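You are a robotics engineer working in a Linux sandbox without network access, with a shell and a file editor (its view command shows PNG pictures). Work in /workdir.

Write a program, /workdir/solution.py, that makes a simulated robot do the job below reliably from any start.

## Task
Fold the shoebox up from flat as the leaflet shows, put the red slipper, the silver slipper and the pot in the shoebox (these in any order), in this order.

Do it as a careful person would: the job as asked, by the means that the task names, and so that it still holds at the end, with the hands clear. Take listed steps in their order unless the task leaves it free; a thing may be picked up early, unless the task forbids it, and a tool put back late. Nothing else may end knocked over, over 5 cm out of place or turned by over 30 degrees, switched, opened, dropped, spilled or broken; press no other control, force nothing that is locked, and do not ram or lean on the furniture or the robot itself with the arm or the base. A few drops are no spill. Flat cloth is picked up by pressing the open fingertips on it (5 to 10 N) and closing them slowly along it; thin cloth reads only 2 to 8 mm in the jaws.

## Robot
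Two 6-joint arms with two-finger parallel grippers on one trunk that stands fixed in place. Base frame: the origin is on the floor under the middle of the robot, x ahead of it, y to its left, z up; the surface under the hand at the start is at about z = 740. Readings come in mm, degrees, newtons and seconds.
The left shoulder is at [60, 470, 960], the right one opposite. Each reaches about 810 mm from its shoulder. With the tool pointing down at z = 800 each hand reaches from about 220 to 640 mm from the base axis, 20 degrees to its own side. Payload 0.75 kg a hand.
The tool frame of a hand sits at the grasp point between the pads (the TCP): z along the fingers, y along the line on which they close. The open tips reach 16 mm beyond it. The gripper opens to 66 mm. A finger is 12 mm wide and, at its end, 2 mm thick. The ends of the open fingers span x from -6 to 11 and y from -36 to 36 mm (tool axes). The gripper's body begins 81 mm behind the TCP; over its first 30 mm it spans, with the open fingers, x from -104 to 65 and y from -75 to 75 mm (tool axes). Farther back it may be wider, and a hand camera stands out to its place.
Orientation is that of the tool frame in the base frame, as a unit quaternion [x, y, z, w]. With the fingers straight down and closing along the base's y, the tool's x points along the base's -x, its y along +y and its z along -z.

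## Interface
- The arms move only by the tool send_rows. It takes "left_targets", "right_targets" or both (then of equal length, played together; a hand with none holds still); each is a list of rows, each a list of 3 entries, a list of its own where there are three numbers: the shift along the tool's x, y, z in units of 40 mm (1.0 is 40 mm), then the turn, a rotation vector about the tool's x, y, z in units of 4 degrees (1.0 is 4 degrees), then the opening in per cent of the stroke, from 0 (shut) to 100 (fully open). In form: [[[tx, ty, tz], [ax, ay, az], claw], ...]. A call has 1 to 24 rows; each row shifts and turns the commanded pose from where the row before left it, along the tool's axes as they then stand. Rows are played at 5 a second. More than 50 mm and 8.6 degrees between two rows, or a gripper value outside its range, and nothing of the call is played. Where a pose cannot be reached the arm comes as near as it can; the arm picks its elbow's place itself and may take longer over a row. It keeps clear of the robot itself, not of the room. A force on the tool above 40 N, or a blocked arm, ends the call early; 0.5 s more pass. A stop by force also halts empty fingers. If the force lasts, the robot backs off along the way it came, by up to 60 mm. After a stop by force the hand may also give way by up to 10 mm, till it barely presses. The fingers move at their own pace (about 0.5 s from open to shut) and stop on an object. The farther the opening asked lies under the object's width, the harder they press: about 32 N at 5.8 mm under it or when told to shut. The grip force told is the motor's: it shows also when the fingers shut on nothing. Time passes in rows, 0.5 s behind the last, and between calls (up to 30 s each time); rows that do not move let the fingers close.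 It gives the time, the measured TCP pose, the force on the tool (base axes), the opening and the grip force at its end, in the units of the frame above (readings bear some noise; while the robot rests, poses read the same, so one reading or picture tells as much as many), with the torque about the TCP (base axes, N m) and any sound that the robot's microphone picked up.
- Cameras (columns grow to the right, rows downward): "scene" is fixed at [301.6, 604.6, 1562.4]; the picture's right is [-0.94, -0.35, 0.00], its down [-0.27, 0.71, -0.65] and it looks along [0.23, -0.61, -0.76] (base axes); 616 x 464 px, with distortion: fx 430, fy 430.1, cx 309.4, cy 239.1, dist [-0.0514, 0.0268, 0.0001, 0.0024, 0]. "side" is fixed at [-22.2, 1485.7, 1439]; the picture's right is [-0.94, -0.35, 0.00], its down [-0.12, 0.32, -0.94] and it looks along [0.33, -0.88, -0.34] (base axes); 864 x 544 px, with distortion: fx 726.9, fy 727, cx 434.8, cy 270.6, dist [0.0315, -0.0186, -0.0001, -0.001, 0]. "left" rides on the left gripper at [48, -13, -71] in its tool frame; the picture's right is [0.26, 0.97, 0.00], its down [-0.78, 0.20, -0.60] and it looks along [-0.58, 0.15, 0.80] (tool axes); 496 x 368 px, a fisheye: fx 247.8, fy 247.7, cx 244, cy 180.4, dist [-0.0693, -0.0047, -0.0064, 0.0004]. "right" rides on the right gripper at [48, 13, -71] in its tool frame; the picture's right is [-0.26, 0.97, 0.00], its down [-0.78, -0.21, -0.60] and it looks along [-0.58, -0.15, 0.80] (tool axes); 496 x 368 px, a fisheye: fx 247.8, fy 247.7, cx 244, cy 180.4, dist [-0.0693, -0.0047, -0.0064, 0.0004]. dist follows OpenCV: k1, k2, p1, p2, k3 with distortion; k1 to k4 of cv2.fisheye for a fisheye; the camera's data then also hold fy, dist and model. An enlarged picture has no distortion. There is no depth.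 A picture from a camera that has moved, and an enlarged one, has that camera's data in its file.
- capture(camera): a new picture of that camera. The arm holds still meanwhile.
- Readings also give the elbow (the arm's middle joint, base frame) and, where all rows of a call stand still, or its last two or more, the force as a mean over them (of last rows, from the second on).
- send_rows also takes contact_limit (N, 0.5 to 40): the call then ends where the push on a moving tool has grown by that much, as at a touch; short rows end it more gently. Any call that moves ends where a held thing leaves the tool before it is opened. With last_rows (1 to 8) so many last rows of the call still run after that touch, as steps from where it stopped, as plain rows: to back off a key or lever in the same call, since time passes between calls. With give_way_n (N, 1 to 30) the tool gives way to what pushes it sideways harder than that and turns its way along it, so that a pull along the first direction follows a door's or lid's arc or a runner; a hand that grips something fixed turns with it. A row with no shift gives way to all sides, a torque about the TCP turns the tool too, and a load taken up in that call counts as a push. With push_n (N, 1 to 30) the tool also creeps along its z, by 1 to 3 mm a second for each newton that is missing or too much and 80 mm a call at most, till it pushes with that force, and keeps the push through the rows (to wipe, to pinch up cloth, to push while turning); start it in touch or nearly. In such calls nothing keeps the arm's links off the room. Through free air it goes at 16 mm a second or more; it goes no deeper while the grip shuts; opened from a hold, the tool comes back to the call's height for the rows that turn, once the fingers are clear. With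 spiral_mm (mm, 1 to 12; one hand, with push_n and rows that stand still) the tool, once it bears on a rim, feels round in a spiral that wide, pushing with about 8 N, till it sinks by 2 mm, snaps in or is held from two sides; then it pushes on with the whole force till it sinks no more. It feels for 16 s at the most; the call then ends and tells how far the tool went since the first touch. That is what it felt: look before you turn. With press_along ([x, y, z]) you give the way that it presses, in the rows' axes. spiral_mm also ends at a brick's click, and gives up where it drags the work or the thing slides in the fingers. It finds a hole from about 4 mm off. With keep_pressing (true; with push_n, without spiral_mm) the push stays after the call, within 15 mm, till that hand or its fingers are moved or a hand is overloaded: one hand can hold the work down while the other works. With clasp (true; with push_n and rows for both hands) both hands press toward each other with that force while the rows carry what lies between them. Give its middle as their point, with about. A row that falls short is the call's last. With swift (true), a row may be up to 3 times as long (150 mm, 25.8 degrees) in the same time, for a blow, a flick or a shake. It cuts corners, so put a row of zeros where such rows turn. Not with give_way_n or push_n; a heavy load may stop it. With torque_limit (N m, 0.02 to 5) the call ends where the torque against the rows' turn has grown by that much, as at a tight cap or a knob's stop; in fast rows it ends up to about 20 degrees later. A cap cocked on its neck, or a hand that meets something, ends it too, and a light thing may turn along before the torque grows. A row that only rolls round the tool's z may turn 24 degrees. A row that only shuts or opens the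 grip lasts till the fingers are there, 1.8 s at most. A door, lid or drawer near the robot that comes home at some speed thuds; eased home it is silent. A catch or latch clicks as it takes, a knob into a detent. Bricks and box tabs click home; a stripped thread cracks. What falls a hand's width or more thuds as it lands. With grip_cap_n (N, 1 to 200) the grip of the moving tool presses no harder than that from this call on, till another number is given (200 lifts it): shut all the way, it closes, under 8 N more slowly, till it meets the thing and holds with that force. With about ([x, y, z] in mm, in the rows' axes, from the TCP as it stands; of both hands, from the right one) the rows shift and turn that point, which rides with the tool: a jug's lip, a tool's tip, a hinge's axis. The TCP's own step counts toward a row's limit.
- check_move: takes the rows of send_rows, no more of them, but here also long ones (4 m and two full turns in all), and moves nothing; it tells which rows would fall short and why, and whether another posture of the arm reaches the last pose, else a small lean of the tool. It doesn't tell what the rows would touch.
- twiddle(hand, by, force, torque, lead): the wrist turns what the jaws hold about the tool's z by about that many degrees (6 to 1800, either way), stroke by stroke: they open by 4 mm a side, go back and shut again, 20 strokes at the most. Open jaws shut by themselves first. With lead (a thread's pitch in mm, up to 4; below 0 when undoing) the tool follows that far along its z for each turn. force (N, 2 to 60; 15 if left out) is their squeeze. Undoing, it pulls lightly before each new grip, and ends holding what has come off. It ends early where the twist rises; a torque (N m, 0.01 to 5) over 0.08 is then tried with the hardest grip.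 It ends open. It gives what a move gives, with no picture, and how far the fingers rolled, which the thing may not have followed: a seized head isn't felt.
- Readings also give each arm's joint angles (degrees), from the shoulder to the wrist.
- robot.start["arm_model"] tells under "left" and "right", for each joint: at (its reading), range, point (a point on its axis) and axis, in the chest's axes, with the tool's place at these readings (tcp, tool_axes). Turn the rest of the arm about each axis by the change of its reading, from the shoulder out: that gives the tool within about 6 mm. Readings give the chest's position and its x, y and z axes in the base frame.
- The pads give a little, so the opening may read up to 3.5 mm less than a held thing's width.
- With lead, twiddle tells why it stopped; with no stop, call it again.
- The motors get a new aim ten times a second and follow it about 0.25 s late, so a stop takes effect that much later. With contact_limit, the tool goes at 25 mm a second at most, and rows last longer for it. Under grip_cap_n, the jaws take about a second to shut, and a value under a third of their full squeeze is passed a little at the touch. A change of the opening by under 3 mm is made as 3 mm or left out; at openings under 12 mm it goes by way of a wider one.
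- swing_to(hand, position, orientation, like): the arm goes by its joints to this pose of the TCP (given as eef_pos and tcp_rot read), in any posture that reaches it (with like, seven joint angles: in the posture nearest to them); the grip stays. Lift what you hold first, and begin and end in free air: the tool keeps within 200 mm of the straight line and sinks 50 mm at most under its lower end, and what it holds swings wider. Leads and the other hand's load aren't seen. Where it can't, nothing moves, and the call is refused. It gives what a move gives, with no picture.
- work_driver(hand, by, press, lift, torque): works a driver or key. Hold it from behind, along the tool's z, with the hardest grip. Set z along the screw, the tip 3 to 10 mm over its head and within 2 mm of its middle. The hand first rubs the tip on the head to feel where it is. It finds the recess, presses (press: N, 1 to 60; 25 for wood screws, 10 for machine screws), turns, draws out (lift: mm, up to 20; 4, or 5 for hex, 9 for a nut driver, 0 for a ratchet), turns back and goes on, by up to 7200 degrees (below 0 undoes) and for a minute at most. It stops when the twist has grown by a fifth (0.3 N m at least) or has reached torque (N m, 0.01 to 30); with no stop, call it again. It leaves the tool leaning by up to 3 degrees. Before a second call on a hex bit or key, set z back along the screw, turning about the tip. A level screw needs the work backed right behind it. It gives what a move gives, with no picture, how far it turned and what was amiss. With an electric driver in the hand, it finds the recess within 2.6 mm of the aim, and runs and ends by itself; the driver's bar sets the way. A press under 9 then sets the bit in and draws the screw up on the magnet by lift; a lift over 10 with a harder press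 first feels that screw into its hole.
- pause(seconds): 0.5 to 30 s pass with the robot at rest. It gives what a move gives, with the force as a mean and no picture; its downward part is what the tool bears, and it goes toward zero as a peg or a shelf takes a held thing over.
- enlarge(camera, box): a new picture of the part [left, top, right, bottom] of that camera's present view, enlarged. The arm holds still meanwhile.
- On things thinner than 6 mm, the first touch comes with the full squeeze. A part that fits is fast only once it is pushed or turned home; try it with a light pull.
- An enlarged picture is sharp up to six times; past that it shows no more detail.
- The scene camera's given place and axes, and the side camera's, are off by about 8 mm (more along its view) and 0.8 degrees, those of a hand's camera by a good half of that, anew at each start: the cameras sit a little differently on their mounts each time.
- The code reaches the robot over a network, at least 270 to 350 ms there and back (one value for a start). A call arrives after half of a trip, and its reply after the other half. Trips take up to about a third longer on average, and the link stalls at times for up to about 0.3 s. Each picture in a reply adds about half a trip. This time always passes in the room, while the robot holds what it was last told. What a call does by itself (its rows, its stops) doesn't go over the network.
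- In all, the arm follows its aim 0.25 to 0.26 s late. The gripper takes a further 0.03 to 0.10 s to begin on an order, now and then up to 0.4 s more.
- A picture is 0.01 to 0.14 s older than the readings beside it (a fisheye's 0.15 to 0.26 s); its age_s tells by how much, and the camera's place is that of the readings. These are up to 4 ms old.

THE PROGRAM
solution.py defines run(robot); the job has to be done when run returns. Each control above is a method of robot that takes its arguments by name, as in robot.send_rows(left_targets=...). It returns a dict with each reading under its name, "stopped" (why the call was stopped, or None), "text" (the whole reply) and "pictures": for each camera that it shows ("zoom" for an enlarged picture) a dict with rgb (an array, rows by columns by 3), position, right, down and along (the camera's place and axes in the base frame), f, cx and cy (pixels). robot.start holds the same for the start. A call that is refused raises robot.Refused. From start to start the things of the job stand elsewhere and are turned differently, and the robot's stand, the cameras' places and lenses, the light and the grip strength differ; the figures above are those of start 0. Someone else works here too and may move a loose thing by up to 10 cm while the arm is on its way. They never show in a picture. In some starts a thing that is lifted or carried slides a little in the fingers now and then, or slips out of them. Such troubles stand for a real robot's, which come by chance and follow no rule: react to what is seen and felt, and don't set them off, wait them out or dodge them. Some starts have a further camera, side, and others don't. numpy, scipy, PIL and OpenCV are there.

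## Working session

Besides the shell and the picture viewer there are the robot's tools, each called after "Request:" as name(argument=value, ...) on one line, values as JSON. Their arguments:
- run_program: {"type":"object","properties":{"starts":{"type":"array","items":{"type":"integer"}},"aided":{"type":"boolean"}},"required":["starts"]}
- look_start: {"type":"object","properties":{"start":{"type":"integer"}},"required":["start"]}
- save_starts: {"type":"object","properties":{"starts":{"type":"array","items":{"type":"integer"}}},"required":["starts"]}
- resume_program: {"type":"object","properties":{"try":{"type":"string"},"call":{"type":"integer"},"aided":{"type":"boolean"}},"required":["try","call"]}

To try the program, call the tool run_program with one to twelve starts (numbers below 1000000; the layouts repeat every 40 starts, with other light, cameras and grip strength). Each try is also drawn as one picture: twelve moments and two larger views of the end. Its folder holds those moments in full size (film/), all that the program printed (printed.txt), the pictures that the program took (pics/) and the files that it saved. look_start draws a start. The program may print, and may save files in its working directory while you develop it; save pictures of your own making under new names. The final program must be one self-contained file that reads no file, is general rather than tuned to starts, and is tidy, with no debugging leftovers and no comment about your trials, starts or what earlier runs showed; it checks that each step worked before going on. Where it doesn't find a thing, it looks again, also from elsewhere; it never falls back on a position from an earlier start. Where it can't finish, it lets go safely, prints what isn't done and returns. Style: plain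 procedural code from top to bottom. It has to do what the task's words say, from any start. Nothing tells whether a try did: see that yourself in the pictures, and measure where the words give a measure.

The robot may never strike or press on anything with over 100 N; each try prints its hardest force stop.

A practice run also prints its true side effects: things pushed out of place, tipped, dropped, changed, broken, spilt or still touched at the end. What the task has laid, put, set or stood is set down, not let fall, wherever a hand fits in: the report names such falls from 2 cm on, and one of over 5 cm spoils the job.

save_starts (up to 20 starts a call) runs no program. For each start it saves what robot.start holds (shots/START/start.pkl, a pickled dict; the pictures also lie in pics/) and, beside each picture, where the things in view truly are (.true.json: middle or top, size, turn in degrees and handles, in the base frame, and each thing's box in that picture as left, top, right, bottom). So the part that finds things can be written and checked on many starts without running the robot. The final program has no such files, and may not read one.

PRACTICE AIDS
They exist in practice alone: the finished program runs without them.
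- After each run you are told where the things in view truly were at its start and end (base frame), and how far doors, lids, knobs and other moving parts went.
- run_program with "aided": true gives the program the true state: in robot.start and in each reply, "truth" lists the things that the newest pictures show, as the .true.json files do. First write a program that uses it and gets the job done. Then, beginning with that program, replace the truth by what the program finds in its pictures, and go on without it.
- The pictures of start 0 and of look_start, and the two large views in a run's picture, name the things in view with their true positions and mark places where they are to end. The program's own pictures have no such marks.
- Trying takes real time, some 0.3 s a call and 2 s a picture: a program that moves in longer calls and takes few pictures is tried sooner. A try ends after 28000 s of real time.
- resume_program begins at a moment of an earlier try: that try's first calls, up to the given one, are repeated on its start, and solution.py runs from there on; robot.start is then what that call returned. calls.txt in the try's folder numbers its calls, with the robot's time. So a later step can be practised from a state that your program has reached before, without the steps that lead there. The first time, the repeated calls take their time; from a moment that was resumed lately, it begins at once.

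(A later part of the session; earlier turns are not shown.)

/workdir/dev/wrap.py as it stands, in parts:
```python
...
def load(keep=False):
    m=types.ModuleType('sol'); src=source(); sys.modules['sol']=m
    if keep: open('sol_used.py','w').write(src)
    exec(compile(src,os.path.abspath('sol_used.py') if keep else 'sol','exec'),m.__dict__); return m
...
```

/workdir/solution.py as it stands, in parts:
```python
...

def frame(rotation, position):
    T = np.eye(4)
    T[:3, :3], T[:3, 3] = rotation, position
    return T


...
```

Request:
run_program(starts=[88,33,1076], aided=true)

```text
start 88: the program ran to its end; ended at 12 s after 15 calls; force stops 0; side effects: none; picture: runs/060_start88/film.png
truly, at the start (base frame, mm): shoebox middle [434.0, -37.0, 741.0], turned -63.0 degrees; red slipper middle [361.0, 325.0, 758.0], turned 12.0 degrees; shoebox inside top [438.0, -35.0, 742.0], turned -63.0 degrees; silver slipper middle [445.0, -330.0, 758.0], turned -157.0 degrees; pot middle [583.0, -286.0, 759.0], turned -98.0 degrees; shoebox left inner wall middle [346.0, 138.0, 741.0], turned to 0.0 degrees (shut 90.0, open 0.0); shoebox left wall top middle [360.0, 111.0, 741.0], turned to 0.0 degrees (shut 90.0, open 0.0); shoebox left outer wall middle [374.0, 83.0, 741.0], turned to 0.0 degrees (shut 90.0, open 0.0); shoebox left front ear middle [280.0, 40.0, 741.0], turned to 0.0 degrees (shut 90.0, open 0.0); shoebox left back ear middle [464.0, 132.0, 741.0], turned to 0.0 degrees (shut 90.0, open 0.0); shoebox right front ear middle [404.0, -206.0, 741.0], turned to 0.0 degrees (shut 90.0, open 0.0); shoebox front wall middle [341.0, -84.0, 741.0], turned to 0.0 degrees (shut 90.0, open 0.0); shoebox right outer wall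 middle [495.0, -157.0, 741.0], turned to 0.0 degrees (shut 90.0, open 0.0); shoebox right wall top middle [509.0, -185.0, 741.0], turned to 0.0 degrees (shut 90.0, open 0.0); shoebox right inner wall middle [522.0, -212.0, 741.0], turned to 0.0 degrees (shut 90.0, open 0.0); shoebox back wall middle [528.0, 10.0, 741.0], turned to 0.0 degrees (shut 90.0, open 0.0)
truly, at the end (base frame, mm): shoebox middle [434.0, -37.0, 741.0], turned -63.0 degrees; red slipper middle [361.0, 325.0, 758.0], turned 12.0 degrees; shoebox inside top [438.0, -35.0, 742.0], turned -63.0 degrees; silver slipper middle [445.0, -330.0, 758.0], turned -157.0 degrees; pot middle [583.0, -286.0, 759.0], turned -98.0 degrees; shoebox right front ear middle [404.0, -206.0, 741.0], turned to 0.0 degrees (shut 90.0, open 0.0); shoebox right wall top middle [509.0, -185.0, 741.0], turned to 0.0 degrees (shut 90.0, open 0.0); shoebox right inner wall middle [522.0, -212.0, 741.0], turned to 0.0 degrees (shut 90.0, open 0.0); shoebox right outer wall middle [495.0, -157.0, 741.0], turned to 0.0 degrees (shut 90.0, open 0.0); shoebox front wall middle [341.0, -84.0, 741.0], turned to 0.0 degrees (shut 90.0, open 0.0); shoebox right back ear middle [588.0, -114.0, 741.0], turned to 0.0 degrees (shut 90.0, open 0.0); shoebox back wall middle [528.0, 10.0, 741.0], turned to 0.0 degrees (shut 90.0, open 0.0); shoebox left inner wall middle [346.0, 138.0, 741.0], turned to 0.0 degrees (shut 90.0, open 0.0); shoebox left wall top middle [360.0, 111.0, 741.0], turned to 0.0 degrees (shut 90.0, open 0.0); shoebox left front ear middle [280.0, 40.0, 741.0], turned to 0.0 degrees (shut 90.0, open 0.0); shoebox left back ear middle [464.0, 132.0, 741.0], turned to 0.0 degrees (shut 90.0, open 0.0)
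truly, parts that move: shoebox left inner wall turns from 90 (shut) to 0 (open) degrees: 0 at the start, 0 to 0 on the way, 0 at the end; shoebox left wall top turns from 90 (shut) to 0 (open) degrees: 0 at the start, 0 to 0 on the way, 0 at the end; shoebox left outer wall turns from 90 (shut) to 0 (open) degrees: 0 at the start, 0 to 0 on the way, 0 at the end; shoebox left front ear turns from 90 (shut) to 0 (open) degrees: 0 at the start, 0 to 0 on the way, 0 at the end; shoebox left back ear turns from 90 (shut) to 0 (open) degrees: 0 at the start, 0 to 0 on the way, 0 at the end; shoebox right front ear turns from 90 (shut) to 0 (open) degrees: 0 at the start, 0 to 0 on the way, 0 at the end; shoebox front wall turns from 90 (shut) to 0 (open) degrees: 0 at the start, 0 to 0 on the way, 0 at the end; shoebox right outer wall turns from 90 (shut) to 0 (open) degrees: 0 at the start, 0 to 0 on the way, 0 at the end

start 33: the program ran to its end; ended at 13 s after 15 calls; force stops 0; side effects: none; picture: runs/060_start33/film.png
truly, at the start (base frame, mm): shoebox middle [410.0, -52.0, 741.0], turned -84.0 degrees; red slipper middle [387.0, 236.0, 758.0], turned -94.0 degrees; shoebox inside top [414.0, -52.0, 742.0], turned -84.0 degrees; silver slipper middle [392.0, -346.0, 758.0], turned -74.0 degrees; pot middle [575.0, -335.0, 759.0], turned -74.0 degrees; shoebox left outer wall middle [396.0, 82.0, 741.0], turned to 0.0 degrees (shut 90.0, open 0.0); shoebox right inner wall middle [429.0, -247.0, 741.0], turned to 0.0 degrees (shut 90.0, open 0.0); shoebox left wall top middle [393.0, 112.0, 741.0], turned to 0.0 degrees (shut 90.0, open 0.0); shoebox left front ear middle [293.0, 74.0, 741.0], turned to 0.0 degrees (shut 90.0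, open 0.0); shoebox left inner wall middle [390.0, 142.0, 741.0], turned to 0.0 degrees (shut 90.0, open 0.0); shoebox right wall top middle [426.0, -217.0, 741.0], turned to 0.0 degrees (shut 90.0, open 0.0); shoebox right front ear middle [321.0, -200.0, 741.0], turned to 0.0 degrees (shut 90.0, open 0.0); shoebox right outer wall middle [423.0, -186.0, 741.0], turned to 0.0 degrees (shut 90.0, open 0.0); shoebox left back ear middle [498.0, 95.0, 741.0], turned to 0.0 degrees (shut 90.0, open 0.0); shoebox front wall middle [306.0, -63.0, 741.0], turned to 0.0 degrees (shut 90.0, open 0.0); shoebox right back ear middle [526.0, -179.0, 741.0], turned to 0.0 degrees (shut 90.0, open 0.0)
truly, at the end (base frame, mm): shoebox middle [410.0, -52.0, 741.0], turned -84.0 degrees; red slipper middle [387.0, 236.0, 758.0], turned -94.0 degrees; shoebox inside top [414.0, -52.0, 742.0], turned -84.0 degrees; silver slipper middle [392.0, -346.0, 758.0], turned -74.0 degrees; pot middle [575.0, -335.0, 759.0], turned -74.0 degrees; shoebox right wall top middle [426.0, -217.0, 741.0], turned to 0.0 degrees (shut 90.0, open 0.0); shoebox right inner wall middle [429.0, -247.0, 741.0], turned to 0.0 degrees (shut 90.0, open 0.0); shoebox right outer wall middle [423.0, -186.0, 741.0], turned to 0.0 degrees (shut 90.0, open 0.0); shoebox right back ear middle [526.0, -179.0, 741.0], turned to 0.0 degrees (shut 90.0, open 0.0); shoebox right front ear middle [321.0, -200.0, 741.0], turned to 0.0 degrees (shut 90.0, open 0.0); shoebox back wall middle [514.0, -42.0, 741.0], turned to -0.0 degrees (shut 90.0, open 0.0); shoebox front wall middle [306.0, -63.0, 741.0], turned to 0.0 degrees (shut 90.0, open 0.0); shoebox left inner wall middle [390.0, 142.0, 741.0], turned to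 0.0 degrees (shut 90.0, open 0.0); shoebox leaflet middle [722.0, -23.0, 873.0], turned -89.0 degrees; shoebox left wall top middle [393.0, 112.0, 741.0], turned to 0.0 degrees (shut 90.0, open 0.0); shoebox left outer wall middle [396.0, 82.0, 741.0], turned to 0.0 degrees (shut 90.0, open 0.0)
truly, parts that move: shoebox left outer wall turns from 90 (shut) to 0 (open) degrees: 0 at the start, 0 to 0 on the way, 0 at the end; shoebox right inner wall turns from 90 (shut) to 0 (open) degrees: 0 at the start, 0 to 0 on the way, 0 at the end; shoebox left wall top turns from 90 (shut) to 0 (open) degrees: 0 at the start, 0 to 0 on the way, 0 at the end; shoebox left front ear turns from 90 (shut) to 0 (open) degrees: 0 at the start, 0 to 0 on the way, 0 at the end; shoebox left inner wall turns from 90 (shut) to 0 (open) degrees: 0 at the start, 0 to 0 on the way, 0 at the end; shoebox right wall top turns from 90 (shut) to 0 (open) degrees: 0 at the start, 0 to 0 on the way, 0 at the end; shoebox right front ear turns from 90 (shut) to 0 (open) degrees: 0 at the start, 0 to 0 on the way, 0 at the end; shoebox right outer wall turns from 90 (shut) to 0 (open) degrees: 0 at the start, 0 to 0 on the way, 0 at the end

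start 1076: the program ran to its end; ended at 12 s after 15 calls; force stops 0; side effects: none; picture: runs/060_start1076/film.png
truly, at the start (base frame, mm): shoebox middle [485.0, -129.0, 741.0], turned -83.0 degrees; red slipper middle [398.0, 194.0, 758.0], turned 101.0 degrees; shoebox inside top [489.0, -128.0, 742.0], turned -83.0 degrees; silver slipper middle [441.0, -468.0, 758.0], turned -162.0 degrees; pot middle [556.0, -438.0, 759.0], turned -96.0 degrees; shoebox left front ear middle [366.0, -4.0, 741.0], turned to 0.0 degrees (shut 90.0, open 0.0); shoebox front wall middle [381.0, -141.0, 741.0], turned to 0.0 degrees (shut 90.0, open 0.0); shoebox left outer wall middle [469.0, 5.0, 741.0], turned to 0.0 degrees (shut 90.0, open 0.0); shoebox left wall top middle [465.0, 35.0, 741.0], turned to 0.0 degrees (shut 90.0, open 0.0); shoebox left inner wall middle [462.0, 66.0, 741.0], turned to 0.0 degrees (shut 90.0, open 0.0); shoebox right front ear middle [398.0, -278.0, 741.0], turned to 0.0 degrees (shut 90.0, open 0.0); shoebox left back ear middle [571.0, 20.0, 741.0], turned to 0.0 degrees (shut 90.0, open 0.0); shoebox right inner wall middle [508.0, -323.0, 741.0], turned to 0.0 degrees (shut 90.0, open 0.0); shoebox right wall top middle [504.0, -293.0, 741.0], turned to 0.0 degrees (shut 90.0, open 0.0); shoebox right outer wall middle [500.0, -262.0, 741.0], turned to 0.0 degrees (shut 90.0, open 0.0); shoebox back wall middle [588.0, -117.0, 741.0], turned to 0.0 degrees (shut 90.0, open 0.0)
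truly, at the end (base frame, mm): shoebox middle [485.0, -129.0, 741.0], turned -83.0 degrees; red slipper middle [398.0, 194.0, 758.0], turned 101.0 degrees; shoebox inside top [489.0, -128.0, 742.0], turned -83.0 degrees; silver slipper middle [441.0, -468.0, 758.0], turned -162.0 degrees; pot middle [556.0, -438.0, 759.0], turned -96.0 degrees; shoebox left inner wall middle [462.0, 66.0, 741.0], turned to 0.0 degrees (shut 90.0, open 0.0); shoebox right front ear middle [398.0, -278.0, 741.0], turned to 0.0 degrees (shut 90.0, open 0.0); shoebox left wall top middle [465.0, 35.0, 741.0], turned to 0.0 degrees (shut 90.0, open 0.0); shoebox left outer wall middle [469.0, 5.0, 741.0], turned to 0.0 degrees (shut 90.0, open 0.0); shoebox right inner wall middle [508.0, -323.0, 741.0], turned to 0.0 degrees (shut 90.0, open 0.0); shoebox right wall top middle [504.0, -293.0, 741.0], turned to 0.0 degrees (shut 90.0, open 0.0); shoebox left front ear middle [366.0, -4.0, 741.0], turned to 0.0 degrees (shut 90.0, open 0.0); shoebox right outer wall middle [500.0, -262.0, 741.0], turned to 0.0 degrees (shut 90.0, open 0.0); shoebox left back ear middle [571.0, 20.0, 741.0], turned to 0.0 degrees (shut 90.0, open 0.0); shoebox front wall middle [381.0, -141.0, 741.0], turned to 0.0 degrees (shut 90.0, open 0.0); shoebox right back ear middle [603.0, -253.0, 741.0], turned to 0.0 degrees (shut 90.0, open 0.0)
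truly, parts that move: shoebox left front ear turns from 90 (shut) to 0 (open) degrees: 0 at the start, 0 to 0 on the way, 0 at the end; shoebox front wall turns from 90 (shut) to 0 (open) degrees: 0 at the start, 0 to 0 on the way, 0 at the end; shoebox left outer wall turns from 90 (shut) to 0 (open) degrees: 0 at the start, 0 to 0 on the way, 0 at the end; shoebox left wall top turns from 90 (shut) to 0 (open) degrees: 0 at the start, 0 to 0 on the way, 0 at the end; shoebox left inner wall turns from 90 (shut) to 0 (open) degrees: 0 at the start, 0 to 0 on the way, 0 at the end; shoebox right front ear turns from 90 (shut) to 0 (open) degrees: 0 at the start, 0 to 0 on the way, 0 at the end; shoebox left back ear turns from 90 (shut) to 0 (open) degrees: 0 at the start, 0 to 0 on the way, 0 at the end; shoebox right inner wall turns from 90 (shut) to 0 (open) degrees: 0 at the start, 0 to 0 on the way, 0 at the end
```

```bash
cd /workdir; cp dev/sol_051.py solution.py; cat > /tmp/t7.py <<'EOF'
import cv2,numpy as np,glob,pickle
rows=[]
for f in sorted(glob.glob('runs/06*/zooms.pkl')):
    out=pickle.load(open(f,'rb')); ims=[]
    print(f)
    for t,p in out:
        print(' ',t,p['rgb'].shape,p['rgb'].mean().round(),{k:np.round(v,2).tolist() if k!='model' else v for k,v in p.items() if k not in ('rgb','position','right','down')})
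        im=cv2.resize(p['rgb'],(310,230)).copy(); cv2.putText(im,t,(2,14),0,.5,(0,160,0),1); ims.append(im)
    while len(ims)<12: ims.append(ims[0]*0)
    rows+=[np.hstack(ims[:6]),np.hstack(ims[6:])]
cv2.imwrite('/tmp/a.png',np.vstack(rows)[...,::-1])
EOF
python /tmp/t7.py
```

```text
runs/060_start1076/zooms.pkl
  cap (368, 496, 3) 133.0 {'along': [0.04, 0.38, -0.92], 'f': 247.8, 'cx': 244.0, 'cy': 180.4, 'fy': 247.7, 'dist': [-0.07, -0.0, -0.01, 0.0], 'model': 'fisheye', 'age_s': 0.21}
  cap (368, 496, 3) 141.0 {'along': [0.04, 0.38, -0.92], 'f': 247.8, 'cx': 244.0, 'cy': 180.4, 'fy': 247.7, 'dist': [-0.07, -0.0, -0.01, 0.0], 'model': 'fisheye', 'age_s': 0.22}
  cap (368, 496, 3) 139.0 {'along': [0.04, 0.38, -0.92], 'f': 247.8, 'cx': 244.0, 'cy': 180.4, 'fy': 247.7, 'dist': [-0.07, -0.0, -0.01, 0.0], 'model': 'fisheye', 'age_s': 0.2}
  [0, 0, 496, 368] (496, 496, 3) 113.0 {'along': [0.04, 0.38, -0.92], 'f': 115.6, 'cx': 247.8, 'cy': 247.8, 'age_s': 0.21}
  [50, 0, 446, 294] (496, 496, 3) 116.0 {'along': [0.04, 0.38, -0.92], 'f': 115.6, 'cx': 247.8, 'cy': 247.8, 'age_s': 0.2}
  [100, 0, 400, 220] (496, 496, 3) 166.0 {'along': [0.04, 0.38, -0.92], 'f': 228.0, 'cx': 229.4, 'cy': 379.6, 'age_s': 0.22}
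  [100, 0, 400, 220] (496, 496, 3) 170.0 {'along': [0.04, 0.38, -0.92], 'f': 228.0, 'cx': 229.4, 'cy': 379.6, 'age_s': 0.2}
  [150, 30, 350, 180] (496, 496, 3) 212.0 {'along': [0.04, 0.38, -0.92], 'f': 469.3, 'cx': 229.9, 'cy': 437.1, 'age_s': 0.22}
  [200, 60, 280, 120] (496, 496, 3) 182.0 {'along': [0.04, 0.38, -0.92], 'f': 1366.7, 'cx': 273.6, 'cy': 793.0, 'age_s': 0.21}
  [20, 200, 180, 320] (496, 496, 3) 70.0 {'along': [0.04, 0.38, -0.92], 'f': 240.4, 'cx': 515.4, 'cy': -19.7, 'age_s': 0.2}
  [180, 0, 320, 368] (496, 496, 3) 152.0 {'along': [0.04, 0.38, -0.92], 'f': 235.4, 'cx': 238.8, 'cy': 239.0, 'age_s': 0.22}
  [60, 0, 440, 160] (496, 496, 3) 109.0 {'along': [0.04, 0.38, -0.92], 'f': 115.6, 'cx': 247.8, 'cy': 247.8, 'age_s': 0.21}
runs/060_start33/zooms.pkl
  cap (368, 496, 3) 142.0 {'along': [0.04, -0.38, -0.92], 'f': 247.8, 'cx': 244.0, 'cy': 180.4, 'fy': 247.7, 'dist': [-0.07, -0.0, -0.01, 0.0], 'model': 'fisheye', 'age_s': 0.19}
  cap (368, 496, 3) 138.0 {'along': [0.04, -0.38, -0.92], 'f': 247.8, 'cx': 244.0, 'cy': 180.4, 'fy': 247.7, 'dist': [-0.07, -0.0, -0.01, 0.0], 'model': 'fisheye', 'age_s': 0.17}
  cap (368, 496, 3) 139.0 {'along': [0.04, -0.38, -0.92], 'f': 247.8, 'cx': 244.0, 'cy': 180.4, 'fy': 247.7, 'dist': [-0.07, -0.0, -0.01, 0.0], 'model': 'fisheye', 'age_s': 0.18}
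  [0, 0, 496, 368] (496, 496, 3) 123.0 {'along': [0.04, -0.38, -0.92], 'f': 115.6, 'cx': 247.8, 'cy': 247.8, 'age_s': 0.18}
  [50, 0, 446, 294] (496, 496, 3) 126.0 {'along': [0.04, -0.38, -0.92], 'f': 115.6, 'cx': 247.8, 'cy': 247.8, 'age_s': 0.17}
  [100, 0, 400, 220] (496, 496, 3) 178.0 {'along': [0.04, -0.38, -0.92], 'f': 228.0, 'cx': 229.4, 'cy': 379.6, 'age_s': 0.19}
  [100, 0, 400, 220] (496, 496, 3) 184.0 {'along': [0.04, -0.38, -0.92], 'f': 228.0, 'cx': 229.4, 'cy': 379.6, 'age_s': 0.16}
  [150, 30, 350, 180] (496, 496, 3) 203.0 {'along': [0.04, -0.38, -0.92], 'f': 469.3, 'cx': 229.9, 'cy': 437.1, 'age_s': 0.18}
  [200, 60, 280, 120] (496, 496, 3) 243.0 {'along': [0.04, -0.38, -0.92], 'f': 1366.7, 'cx': 273.6, 'cy': 793.0, 'age_s': 0.16}
  [20, 200, 180, 320] (496, 496, 3) 81.0 {'along': [0.04, -0.38, -0.92], 'f': 240.4, 'cx': 515.4, 'cy': -19.7, 'age_s': 0.19}
  [180, 0, 320, 368] (496, 496, 3) 174.0 {'along': [0.05, -0.38, -0.92], 'f': 235.4, 'cx': 238.8, 'cy': 239.0, 'age_s': 0.17}
  [60, 0, 440, 160] (496, 496, 3) 116.0 {'along': [0.05, -0.38, -0.92], 'f': 115.6, 'cx': 247.8, 'cy': 247.8, 'age_s': 0.17}
runs/060_start88/zooms.pkl
  cap (368, 496, 3) 154.0 {'along': [0.04, -0.38, -0.92], 'f': 247.8, 'cx': 244.0, 'cy': 180.4, 'fy': 247.7, 'dist': [-0.07, -0.0, -0.01, 0.0], 'model': 'fisheye', 'age_s': 0.18}
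  cap (368, 496, 3) 142.0 {'along': [0.04, -0.38, -0.92], 'f': 247.8, 'cx': 244.0, 'cy': 180.4, 'fy': 247.7, 'dist': [-0.07, -0.0, -0.01, 0.0], 'model': 'fisheye', 'age_s': 0.17}
  cap (368, 496, 3) 145.0 {'along': [0.04, -0.38, -0.92], 'f': 247.8, 'cx': 244.0, 'cy': 180.4, 'fy': 247.7, 'dist': [-0.07, -0.0, -0.01, 0.0], 'model': 'fisheye', 'age_s': 0.19}
  [0, 0, 496, 368] (496, 496, 3) 133.0 {'along': [0.04, -0.38, -0.92], 'f': 115.6, 'cx': 247.8, 'cy': 247.8, 'age_s': 0.17}
  [50, 0, 446, 294] (496, 496, 3) 133.0 {'along': [0.04, -0.38, -0.92], 'f': 115.6, 'cx': 247.8, 'cy': 247.8, 'age_s': 0.18}
  [100, 0, 400, 220] (496, 496, 3) 187.0 {'along': [0.04, -0.38, -0.92], 'f': 228.0, 'cx': 229.4, 'cy': 379.6, 'age_s': 0.16}
  [100, 0, 400, 220] (496, 496, 3) 191.0 {'along': [0.04, -0.38, -0.92], 'f': 228.0, 'cx': 229.4, 'cy': 379.6, 'age_s': 0.18}
  [150, 30, 350, 180] (496, 496, 3) 213.0 {'along': [0.04, -0.38, -0.92], 'f': 469.3, 'cx': 229.9, 'cy': 437.1, 'age_s': 0.16}
  [200, 60, 280, 120] (496, 496, 3) 250.0 {'along': [0.04, -0.38, -0.92], 'f': 1366.7, 'cx': 273.6, 'cy': 793.0, 'age_s': 0.18}
  [20, 200, 180, 320] (496, 496, 3) 92.0 {'along': [0.04, -0.38, -0.92], 'f': 240.4, 'cx': 515.4, 'cy': -19.7, 'age_s': 0.18}
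  [180, 0, 320, 368] (496, 496, 3) 170.0 {'along': [0.04, -0.38, -0.92], 'f': 235.4, 'cx': 238.8, 'cy': 239.0, 'age_s': 0.17}
  [60, 0, 440, 160] (496, 496, 3) 138.0 {'along': [0.04, -0.38, -0.92], 'f': 115.6, 'cx': 247.8, 'cy': 247.8, 'age_s': 0.19}
```

View /tmp/a.png

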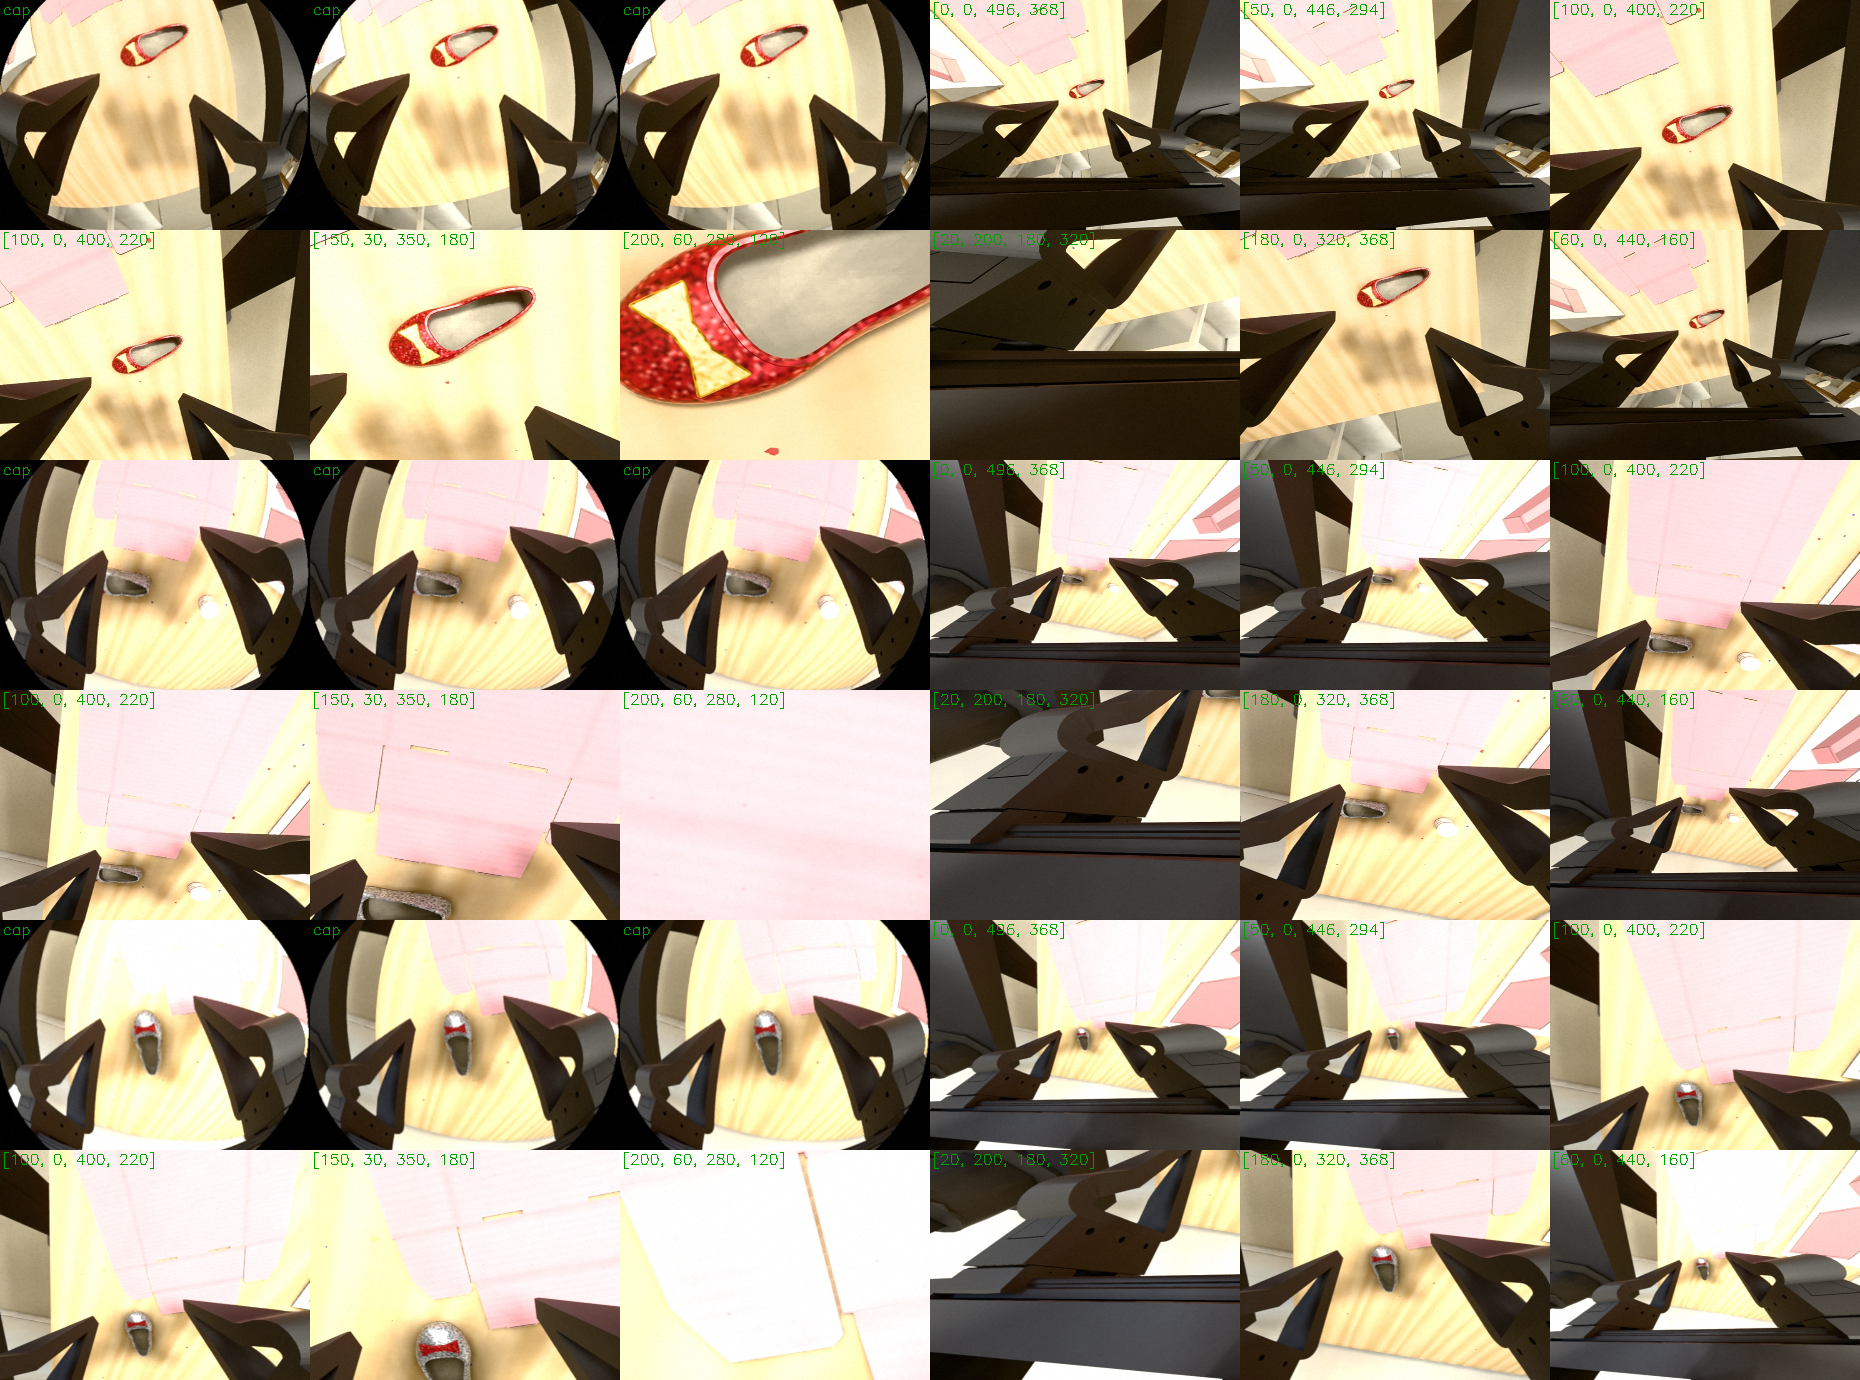

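```bash
cd /workdir; cat src/f_pack.py; cat dev/watch.py; cat tools/sm.sh; ls tools
```

```text
# ---------------------------------------------------------------- moving the things

GRIP_FORCE, GRIP_HEIGHT, HOVER = 14, 7.0, 75.0
LEANS = [(along, across) for along in (0, -12, 12, -24, 24) for across in (0, -8, 8, -16, 16)]


def carry_path(start, end, lean):
    """Tool poses at the table's level between two grips (x, y, turn), the fingers leaning along and across the thing."""
    along, across = np.tan(np.radians(lean))
    z = TABLE + GRIP_HEIGHT + 15 * abs(across)
    return np.array([tool_pose([x, y, z], heading(turn) * along + heading(turn + 90) * across - W, heading(turn + 90))
                     for x, y, turn in np.linspace(start, end, 12)])


def in_box_frame(points):
    return (points - S.place[:2]) @ about_z(np.radians(S.place[2]))[:2, :2]


def inside_walls(points):
    """How far points lie inside the walls of the folded box."""
    return ([HALF_WIDTH, EAR_HINGE] - abs(in_box_frame(points))).min(-1)


def grips_on(name):
    """The grips (x, y, turn) that a thing allows, each with the room that its open fingertips have."""
    thing, grips = S.things[name], []
    for turn in np.arange(0, 360, 20) if name == 'pot' else thing.turn + np.array([0, 180]):
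        across, choices = heading(turn + 90)[:2], []
        for aside in (0, -7, 7):
            tips = thing.centre + np.outer(aside + np.array([-35, 35]), across)
            room = [distance_to(other, tips).min() - 7 for other in S.things.values() if other is not thing]
            if S.folds['front'] > 70:
                room.append((inside_walls(tips) * np.sign(inside_walls(thing.centre))).min() - 3)
            choices.append((np.r_[thing.centre + aside * across, turn], min(15, *room) - 0.6 * abs(aside)))
        grips.append(max(choices, key=lambda choice: choice[1]))
    return grips


def plan_carry(name, spot, end_turn):
    """The hand, the first and the last grip and the lean with which a thing is best brought to the spot."""
    best = (-np.inf,)
    for grip, room in grips_on(name):
        for change in [0] if end_turn is None else (end_turn - grip[2] + 90) % 180 - 90 + np.array([0, -180, 180]):
            for lean in LEANS:
                plan = grip, np.r_[spot, grip[2] + change], lean
                worth = room - np.abs(lean) @ [0.25, 0.8] - 0.01 * abs(change)
                if worth + 15 > best[0]:
                    path = carry_path(*plan)
                    poses = np.array([path[0], path[-1], *(shifted(T, W * HOVER) for T in path)])
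                    for hand in HANDS:
                        reach = slack(hand, poses).min()
                        best = max(best, (worth + min(reach, 15) + 3 * min(reach, 0), hand, *plan), key=lambda plan: plan[0])
    return best[1:]


def hover_over(name, spot, end_turn):
    """Bring a hand over a thing and see that it is still there. Gives the hand and its path to the spot."""
    hand, start, end, lean = plan_carry(name, spot, end_turn)
    park(OTHER[hand])
    travel(hand, carry_path(start, end, lean)[0], OPEN, HOVER)
    thing = spot_things(picture(hand)).get(name)
    if thing:
        change = np.r_[thing.centre - S.things[name].centre, 0 if name == 'pot' else (thing.turn - start[2] + 90) % 180 - 90]
        if abs(change).max() < 20:
            return hand, carry_path(start + change, end, lean)
    raise Halted(f'the {name} is no longer where it was')


def carry(name, spot, end_turn, floor, height):
    """Pick a thing up, carry it at this height and set it down at the spot."""
    hand, path = hover_over(name, spot, end_turn)
    end = shifted(path[-1], W * floor)

    def holding(*waypoints, **options):
        move(hand, *waypoints, persist=0, **options)
        if opening(hand) < 18:
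            raise Halted(f'the {name} is not in the jaws')

    try:
        move(hand, way(shifted(path[0], W * 55)), way(path[0]), mm=10)
        if astray(hand) > 8:
            raise Halted(f'the fingers do not get round the {name}')
        holding(way(jaws=0), wait=2, grip_cap_n=GRIP_FORCE)
        holding(way(shifted(path[0], W * height)), mm=12)
        holding(*(way(shifted(T, W * height)) for T in path[1:]), mm=25, degrees=8)
        holding(way(shifted(end, W * 10)), mm=12)
        holding(way(end, force=-2 * W), mm=4, wait=1)
        S.things[name].centre = np.array(spot)
    except Halted:
        with suppress(Halted):
            if S.arm[hand].jaws == 0:
                holding(way(), wait=3)
                move(hand, way(shifted(S.arm[hand].goal, W * (end[2, 3] - S.arm[hand].goal[2, 3]))), mm=6, contact_limit=10)
        raise
    finally:
        let_go(hand, min(OPEN, opening(hand) + 10))


def work_area(steps):
    """A map of how far each point lies from where the box and the fingers will go."""
    place, points = S.place, []
    for k, step in enumerate(steps):
        stations = [place]
        if not suits(step, place):
            stations = route(place, best_place(steps[k:], place), step.rim)
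        place = stations[-1]
        points += [apply(on_table(station), step.rim) for station in stations]
        points += [apply(on_table(place), way_to.reach) for way_to in step.options]
    cells = (np.concatenate(points)[:, :2] - [MAP_X, MAP_Y]) / CELL
    area = cv2.fillConvexPoly(np.zeros(MAP_SHAPE, np.uint8), cv2.convexHull(np.int32(cells[:, ::-1].round())), 1)
    return distance_transform_edt(1 - area) * CELL


def set_aside(name, away):
    """Move a thing off the work area, if it lies there."""
    thing, points = find_thing(name), map_points()
    if away[distance_to(thing, points) < 0].min() > 25:
        return
    clear = [distance_to(other, points) - 35 for other in S.things.values() if other is not thing]
    room = np.min([away - 45, S.inside_table - 30, S.off_leaflet - 40, points[..., 0] - 230, *clear], 0) - thing.length / 2
    reach = 530 - np.linalg.norm((points - SHOULDER['left' if thing.centre[1] > 0 else 'right'])[..., :2], axis=-1)
    cost = np.linalg.norm(points[..., :2] - thing.centre, axis=-1) - 20 * np.minimum(0, np.minimum(room, reach))
    carry(name, points.reshape(-1, 3)[cost.argmin(), :2], None, 0, 48)


def clear_table(steps):
    survey(steps)
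    away = work_area(steps)
    for name in THINGS:
        attempt(set_aside, name, away)


def packing_slots():
    """Each thing's v in the box and its turn there: the slippers side by side, the pot in the end nearest to it."""
    along = {name: in_box_frame(thing.centre)[1] for name, thing in S.things.items()}
    side = np.sign(along['pot'])
    far, near = sorted(SLIPPERS, key=lambda name: along[name] * side)
    return {far: (-52 * side, 0), near: (13 * side, 0), 'pot': (67 * side, 90)}


def shows_in_box(name):
    return inside_walls(find_thing(name).centre) >= 15


def put_in(name, v, turn):
    """Set a thing down in the box. One that has slipped into it is laid right, if the fingers have room."""
    if not shows_in_box(name) or max(room for _, room in grips_on(name)) > -2:
        carry(name, apply(on_table(S.place), [0, v, 0])[:2], S.place[2] + turn, CARD, 70)
        if not shows_in_box(name):
            raise Halted(f'the {name} has not landed in the shoebox')
"""logs what the vision finds beside the truth (if there is any); changes nothing"""
import wrap, numpy as np
from wrap import log
def watch(m,spy):
    S=m.S; mt,lb,ft,rb,pc=m.map_table,m.look_at_box,m.find_thing,m.read_box,m.plan_carry
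    def map_table(v):
        mt(v)
        if spy.place is not None: wrap.gauge(m,spy)
    def read_box(views,expected,part):
        q=rb(views,expected,part); F=spy.folds(); h=views[0].camera
        e=S.place-wrap.in_my_frame(m,spy.place) if spy.place is not None else ''
        log(f'  box {len(views)}v {part} q={q:.2f} at {S.place} err {e}',' '.join(f"{k}={S.folds[n]:.0f}"+(f"({F[k]:.0f})" if k in F and abs(F[k]-S.folds[n])>4 else '') for k,n in wrap.NAMES.items() if not n.startswith(m.OTHER[h]) and (abs(S.folds[n])>2 or abs(F.get(k,0))>2)))
        return q
    def find(name,*a):
        t=ft(name,*a); e=''
        if name in spy.T: u=wrap.true_thing(m,spy,name); e=f'err {t.centre-u.centre} {(t.turn-u.turn+90)%180-90:.0f}'
        log(f'  found {name} {t.centre} {t.turn:.0f} s={t.score:.2f} inbox {m.in_box_frame(t.centre)} {e}'); return t
    def plan(*a):
        p=pc(*a); log('  plan',*p); return p
    m.map_table,m.find_thing,m.read_box,m.plan_carry=map_table,find,read_box,plan
#!/bin/bash
# summary of stages
for d in /workdir/runs/$1_start*; do echo "== $(basename $d) $(grep '^#' $d/log.txt | tail -1 | cut -d' ' -f1,2)"; grep -E 'HALTED|STOP|click|PRINT|thud|REFUSED|out of reach' $d/log.txt | grep -v 'held thing' | sed -E 's/ +/ /g; s/; the commanded.*//; s/stopped in //' | cut -c1-${2:-170}; grep '^<' $d/log.txt | tail -1 | sed -E 's/.*est//; s/ +/ /g' | cut -c1-170; done
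__pycache__
build.py
calfit.py
cam.py
clear.py
ds.py
dyn.py
geom.py
last.sh
lg.sh
lint.py
mont.py
ov.py
plot.py
sm.sh
sub.py
```

```bash
cd /workdir; cat > /tmp/t8.py <<'EOF'
import sys,glob,pickle,os; import numpy as np, cv2
R=[]
for d in sorted(glob.glob('/workdir/runs/04[78]_start*')+glob.glob('/workdir/runs/05[14]_start*')):
    for h in ('left','right','scene'):
        v=[np.percentile(cv2.imread(f)[::3,::3,1],75) for f in glob.glob(d+f'/pics/*_{h}.png')]
        R.append((np.median(v),np.min(v),np.max(v),d[-11:],h))
R.sort(reverse=True)
for r in R[:14]: print(r)
EOF
python /tmp/t8.py; cat tools/sub.py; sed -n 1,60p src/a_base.py
```

```text
(np.float64(254.0), np.float64(230.0), np.float64(255.0), '054_start88', 'right')
(np.float64(235.0), np.float64(232.0), np.float64(238.0), '051_start73', 'scene')
(np.float64(226.0), np.float64(203.0), np.float64(253.0), '051_start79', 'left')
(np.float64(225.5), np.float64(200.0), np.float64(254.0), '047_start49', 'left')
(np.float64(224.5), np.float64(201.0), np.float64(240.0), '047_start60', 'right')
(np.float64(220.0), np.float64(219.0), np.float64(221.0), '047_start60', 'scene')
(np.float64(219.0), np.float64(219.0), np.float64(219.0), '047_start57', 'scene')
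(np.float64(218.5), np.float64(218.0), np.float64(219.0), '047_start54', 'scene')
(np.float64(215.5), np.float64(189.0), np.float64(245.0), '047_start56', 'left')
(np.float64(212.5), np.float64(212.0), np.float64(213.0), '051_start79', 'scene')
(np.float64(212.5), np.float64(212.0), np.float64(213.0), '051_start74', 'scene')
(np.float64(211.0), np.float64(190.0), np.float64(246.0), '048_start56', 'left')
(np.float64(209.5), np.float64(181.0), np.float64(227.0), '047_start60', 'left')
(np.float64(208.5), np.float64(207.0), np.float64(210.0), '048_start70', 'scene')
def sub(f,a,b):
    f='/workdir/src/'+f if '/' not in f else f
    s=open(f).read(); assert s.count(a)==1,(f,a,s.count(a)); open(f,'w').write(s.replace(a,b))
"""Fold the shoebox as the leaflet shows, then put the two slippers and the pot in it.

Lengths are in mm, forces in N, joint angles in radians and all other angles in degrees.
The box frame has u across the box (away from the robot), v along it (to the left) and z up from the table.
"""
import re
from contextlib import suppress
from types import SimpleNamespace

import cv2
import numpy as np
from scipy.ndimage import distance_transform_edt, map_coordinates
from scipy.optimize import least_squares
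from scipy.spatial.transform import Rotation

HANDS = ('left', 'right')
SIDE = {'left': 1, 'right': -1}
OTHER = {'left': 'right', 'right': 'left'}
U, V, W = np.eye(3)
TABLE = 740.0
TIP = 16.0
OPEN = 66.0
NO_FORCE = np.zeros(3)

S = SimpleNamespace()


class Stuck(Exception):
    """The job cannot go on."""


class Halted(Exception):
    """A move has ended early."""


# ---------------------------------------------------------------- geometry

def sin(degrees):
    return np.sin(np.radians(degrees))


def cos(degrees):
    return np.cos(np.radians(degrees))


def about_y(a):
    return np.array([[np.cos(a), 0, np.sin(a)], [0, 1, 0], [-np.sin(a), 0, np.cos(a)]])


def about_z(a):
    return np.array([[np.cos(a), -np.sin(a), 0], [np.sin(a), np.cos(a), 0], [0, 0, 1]])


def heading(degrees):
    return np.array([cos(degrees), sin(degrees), 0])


def frame(rotation, position):
    T = np.eye(4)
    T[:3, :3], T[:3, 3] = rotation, position
```

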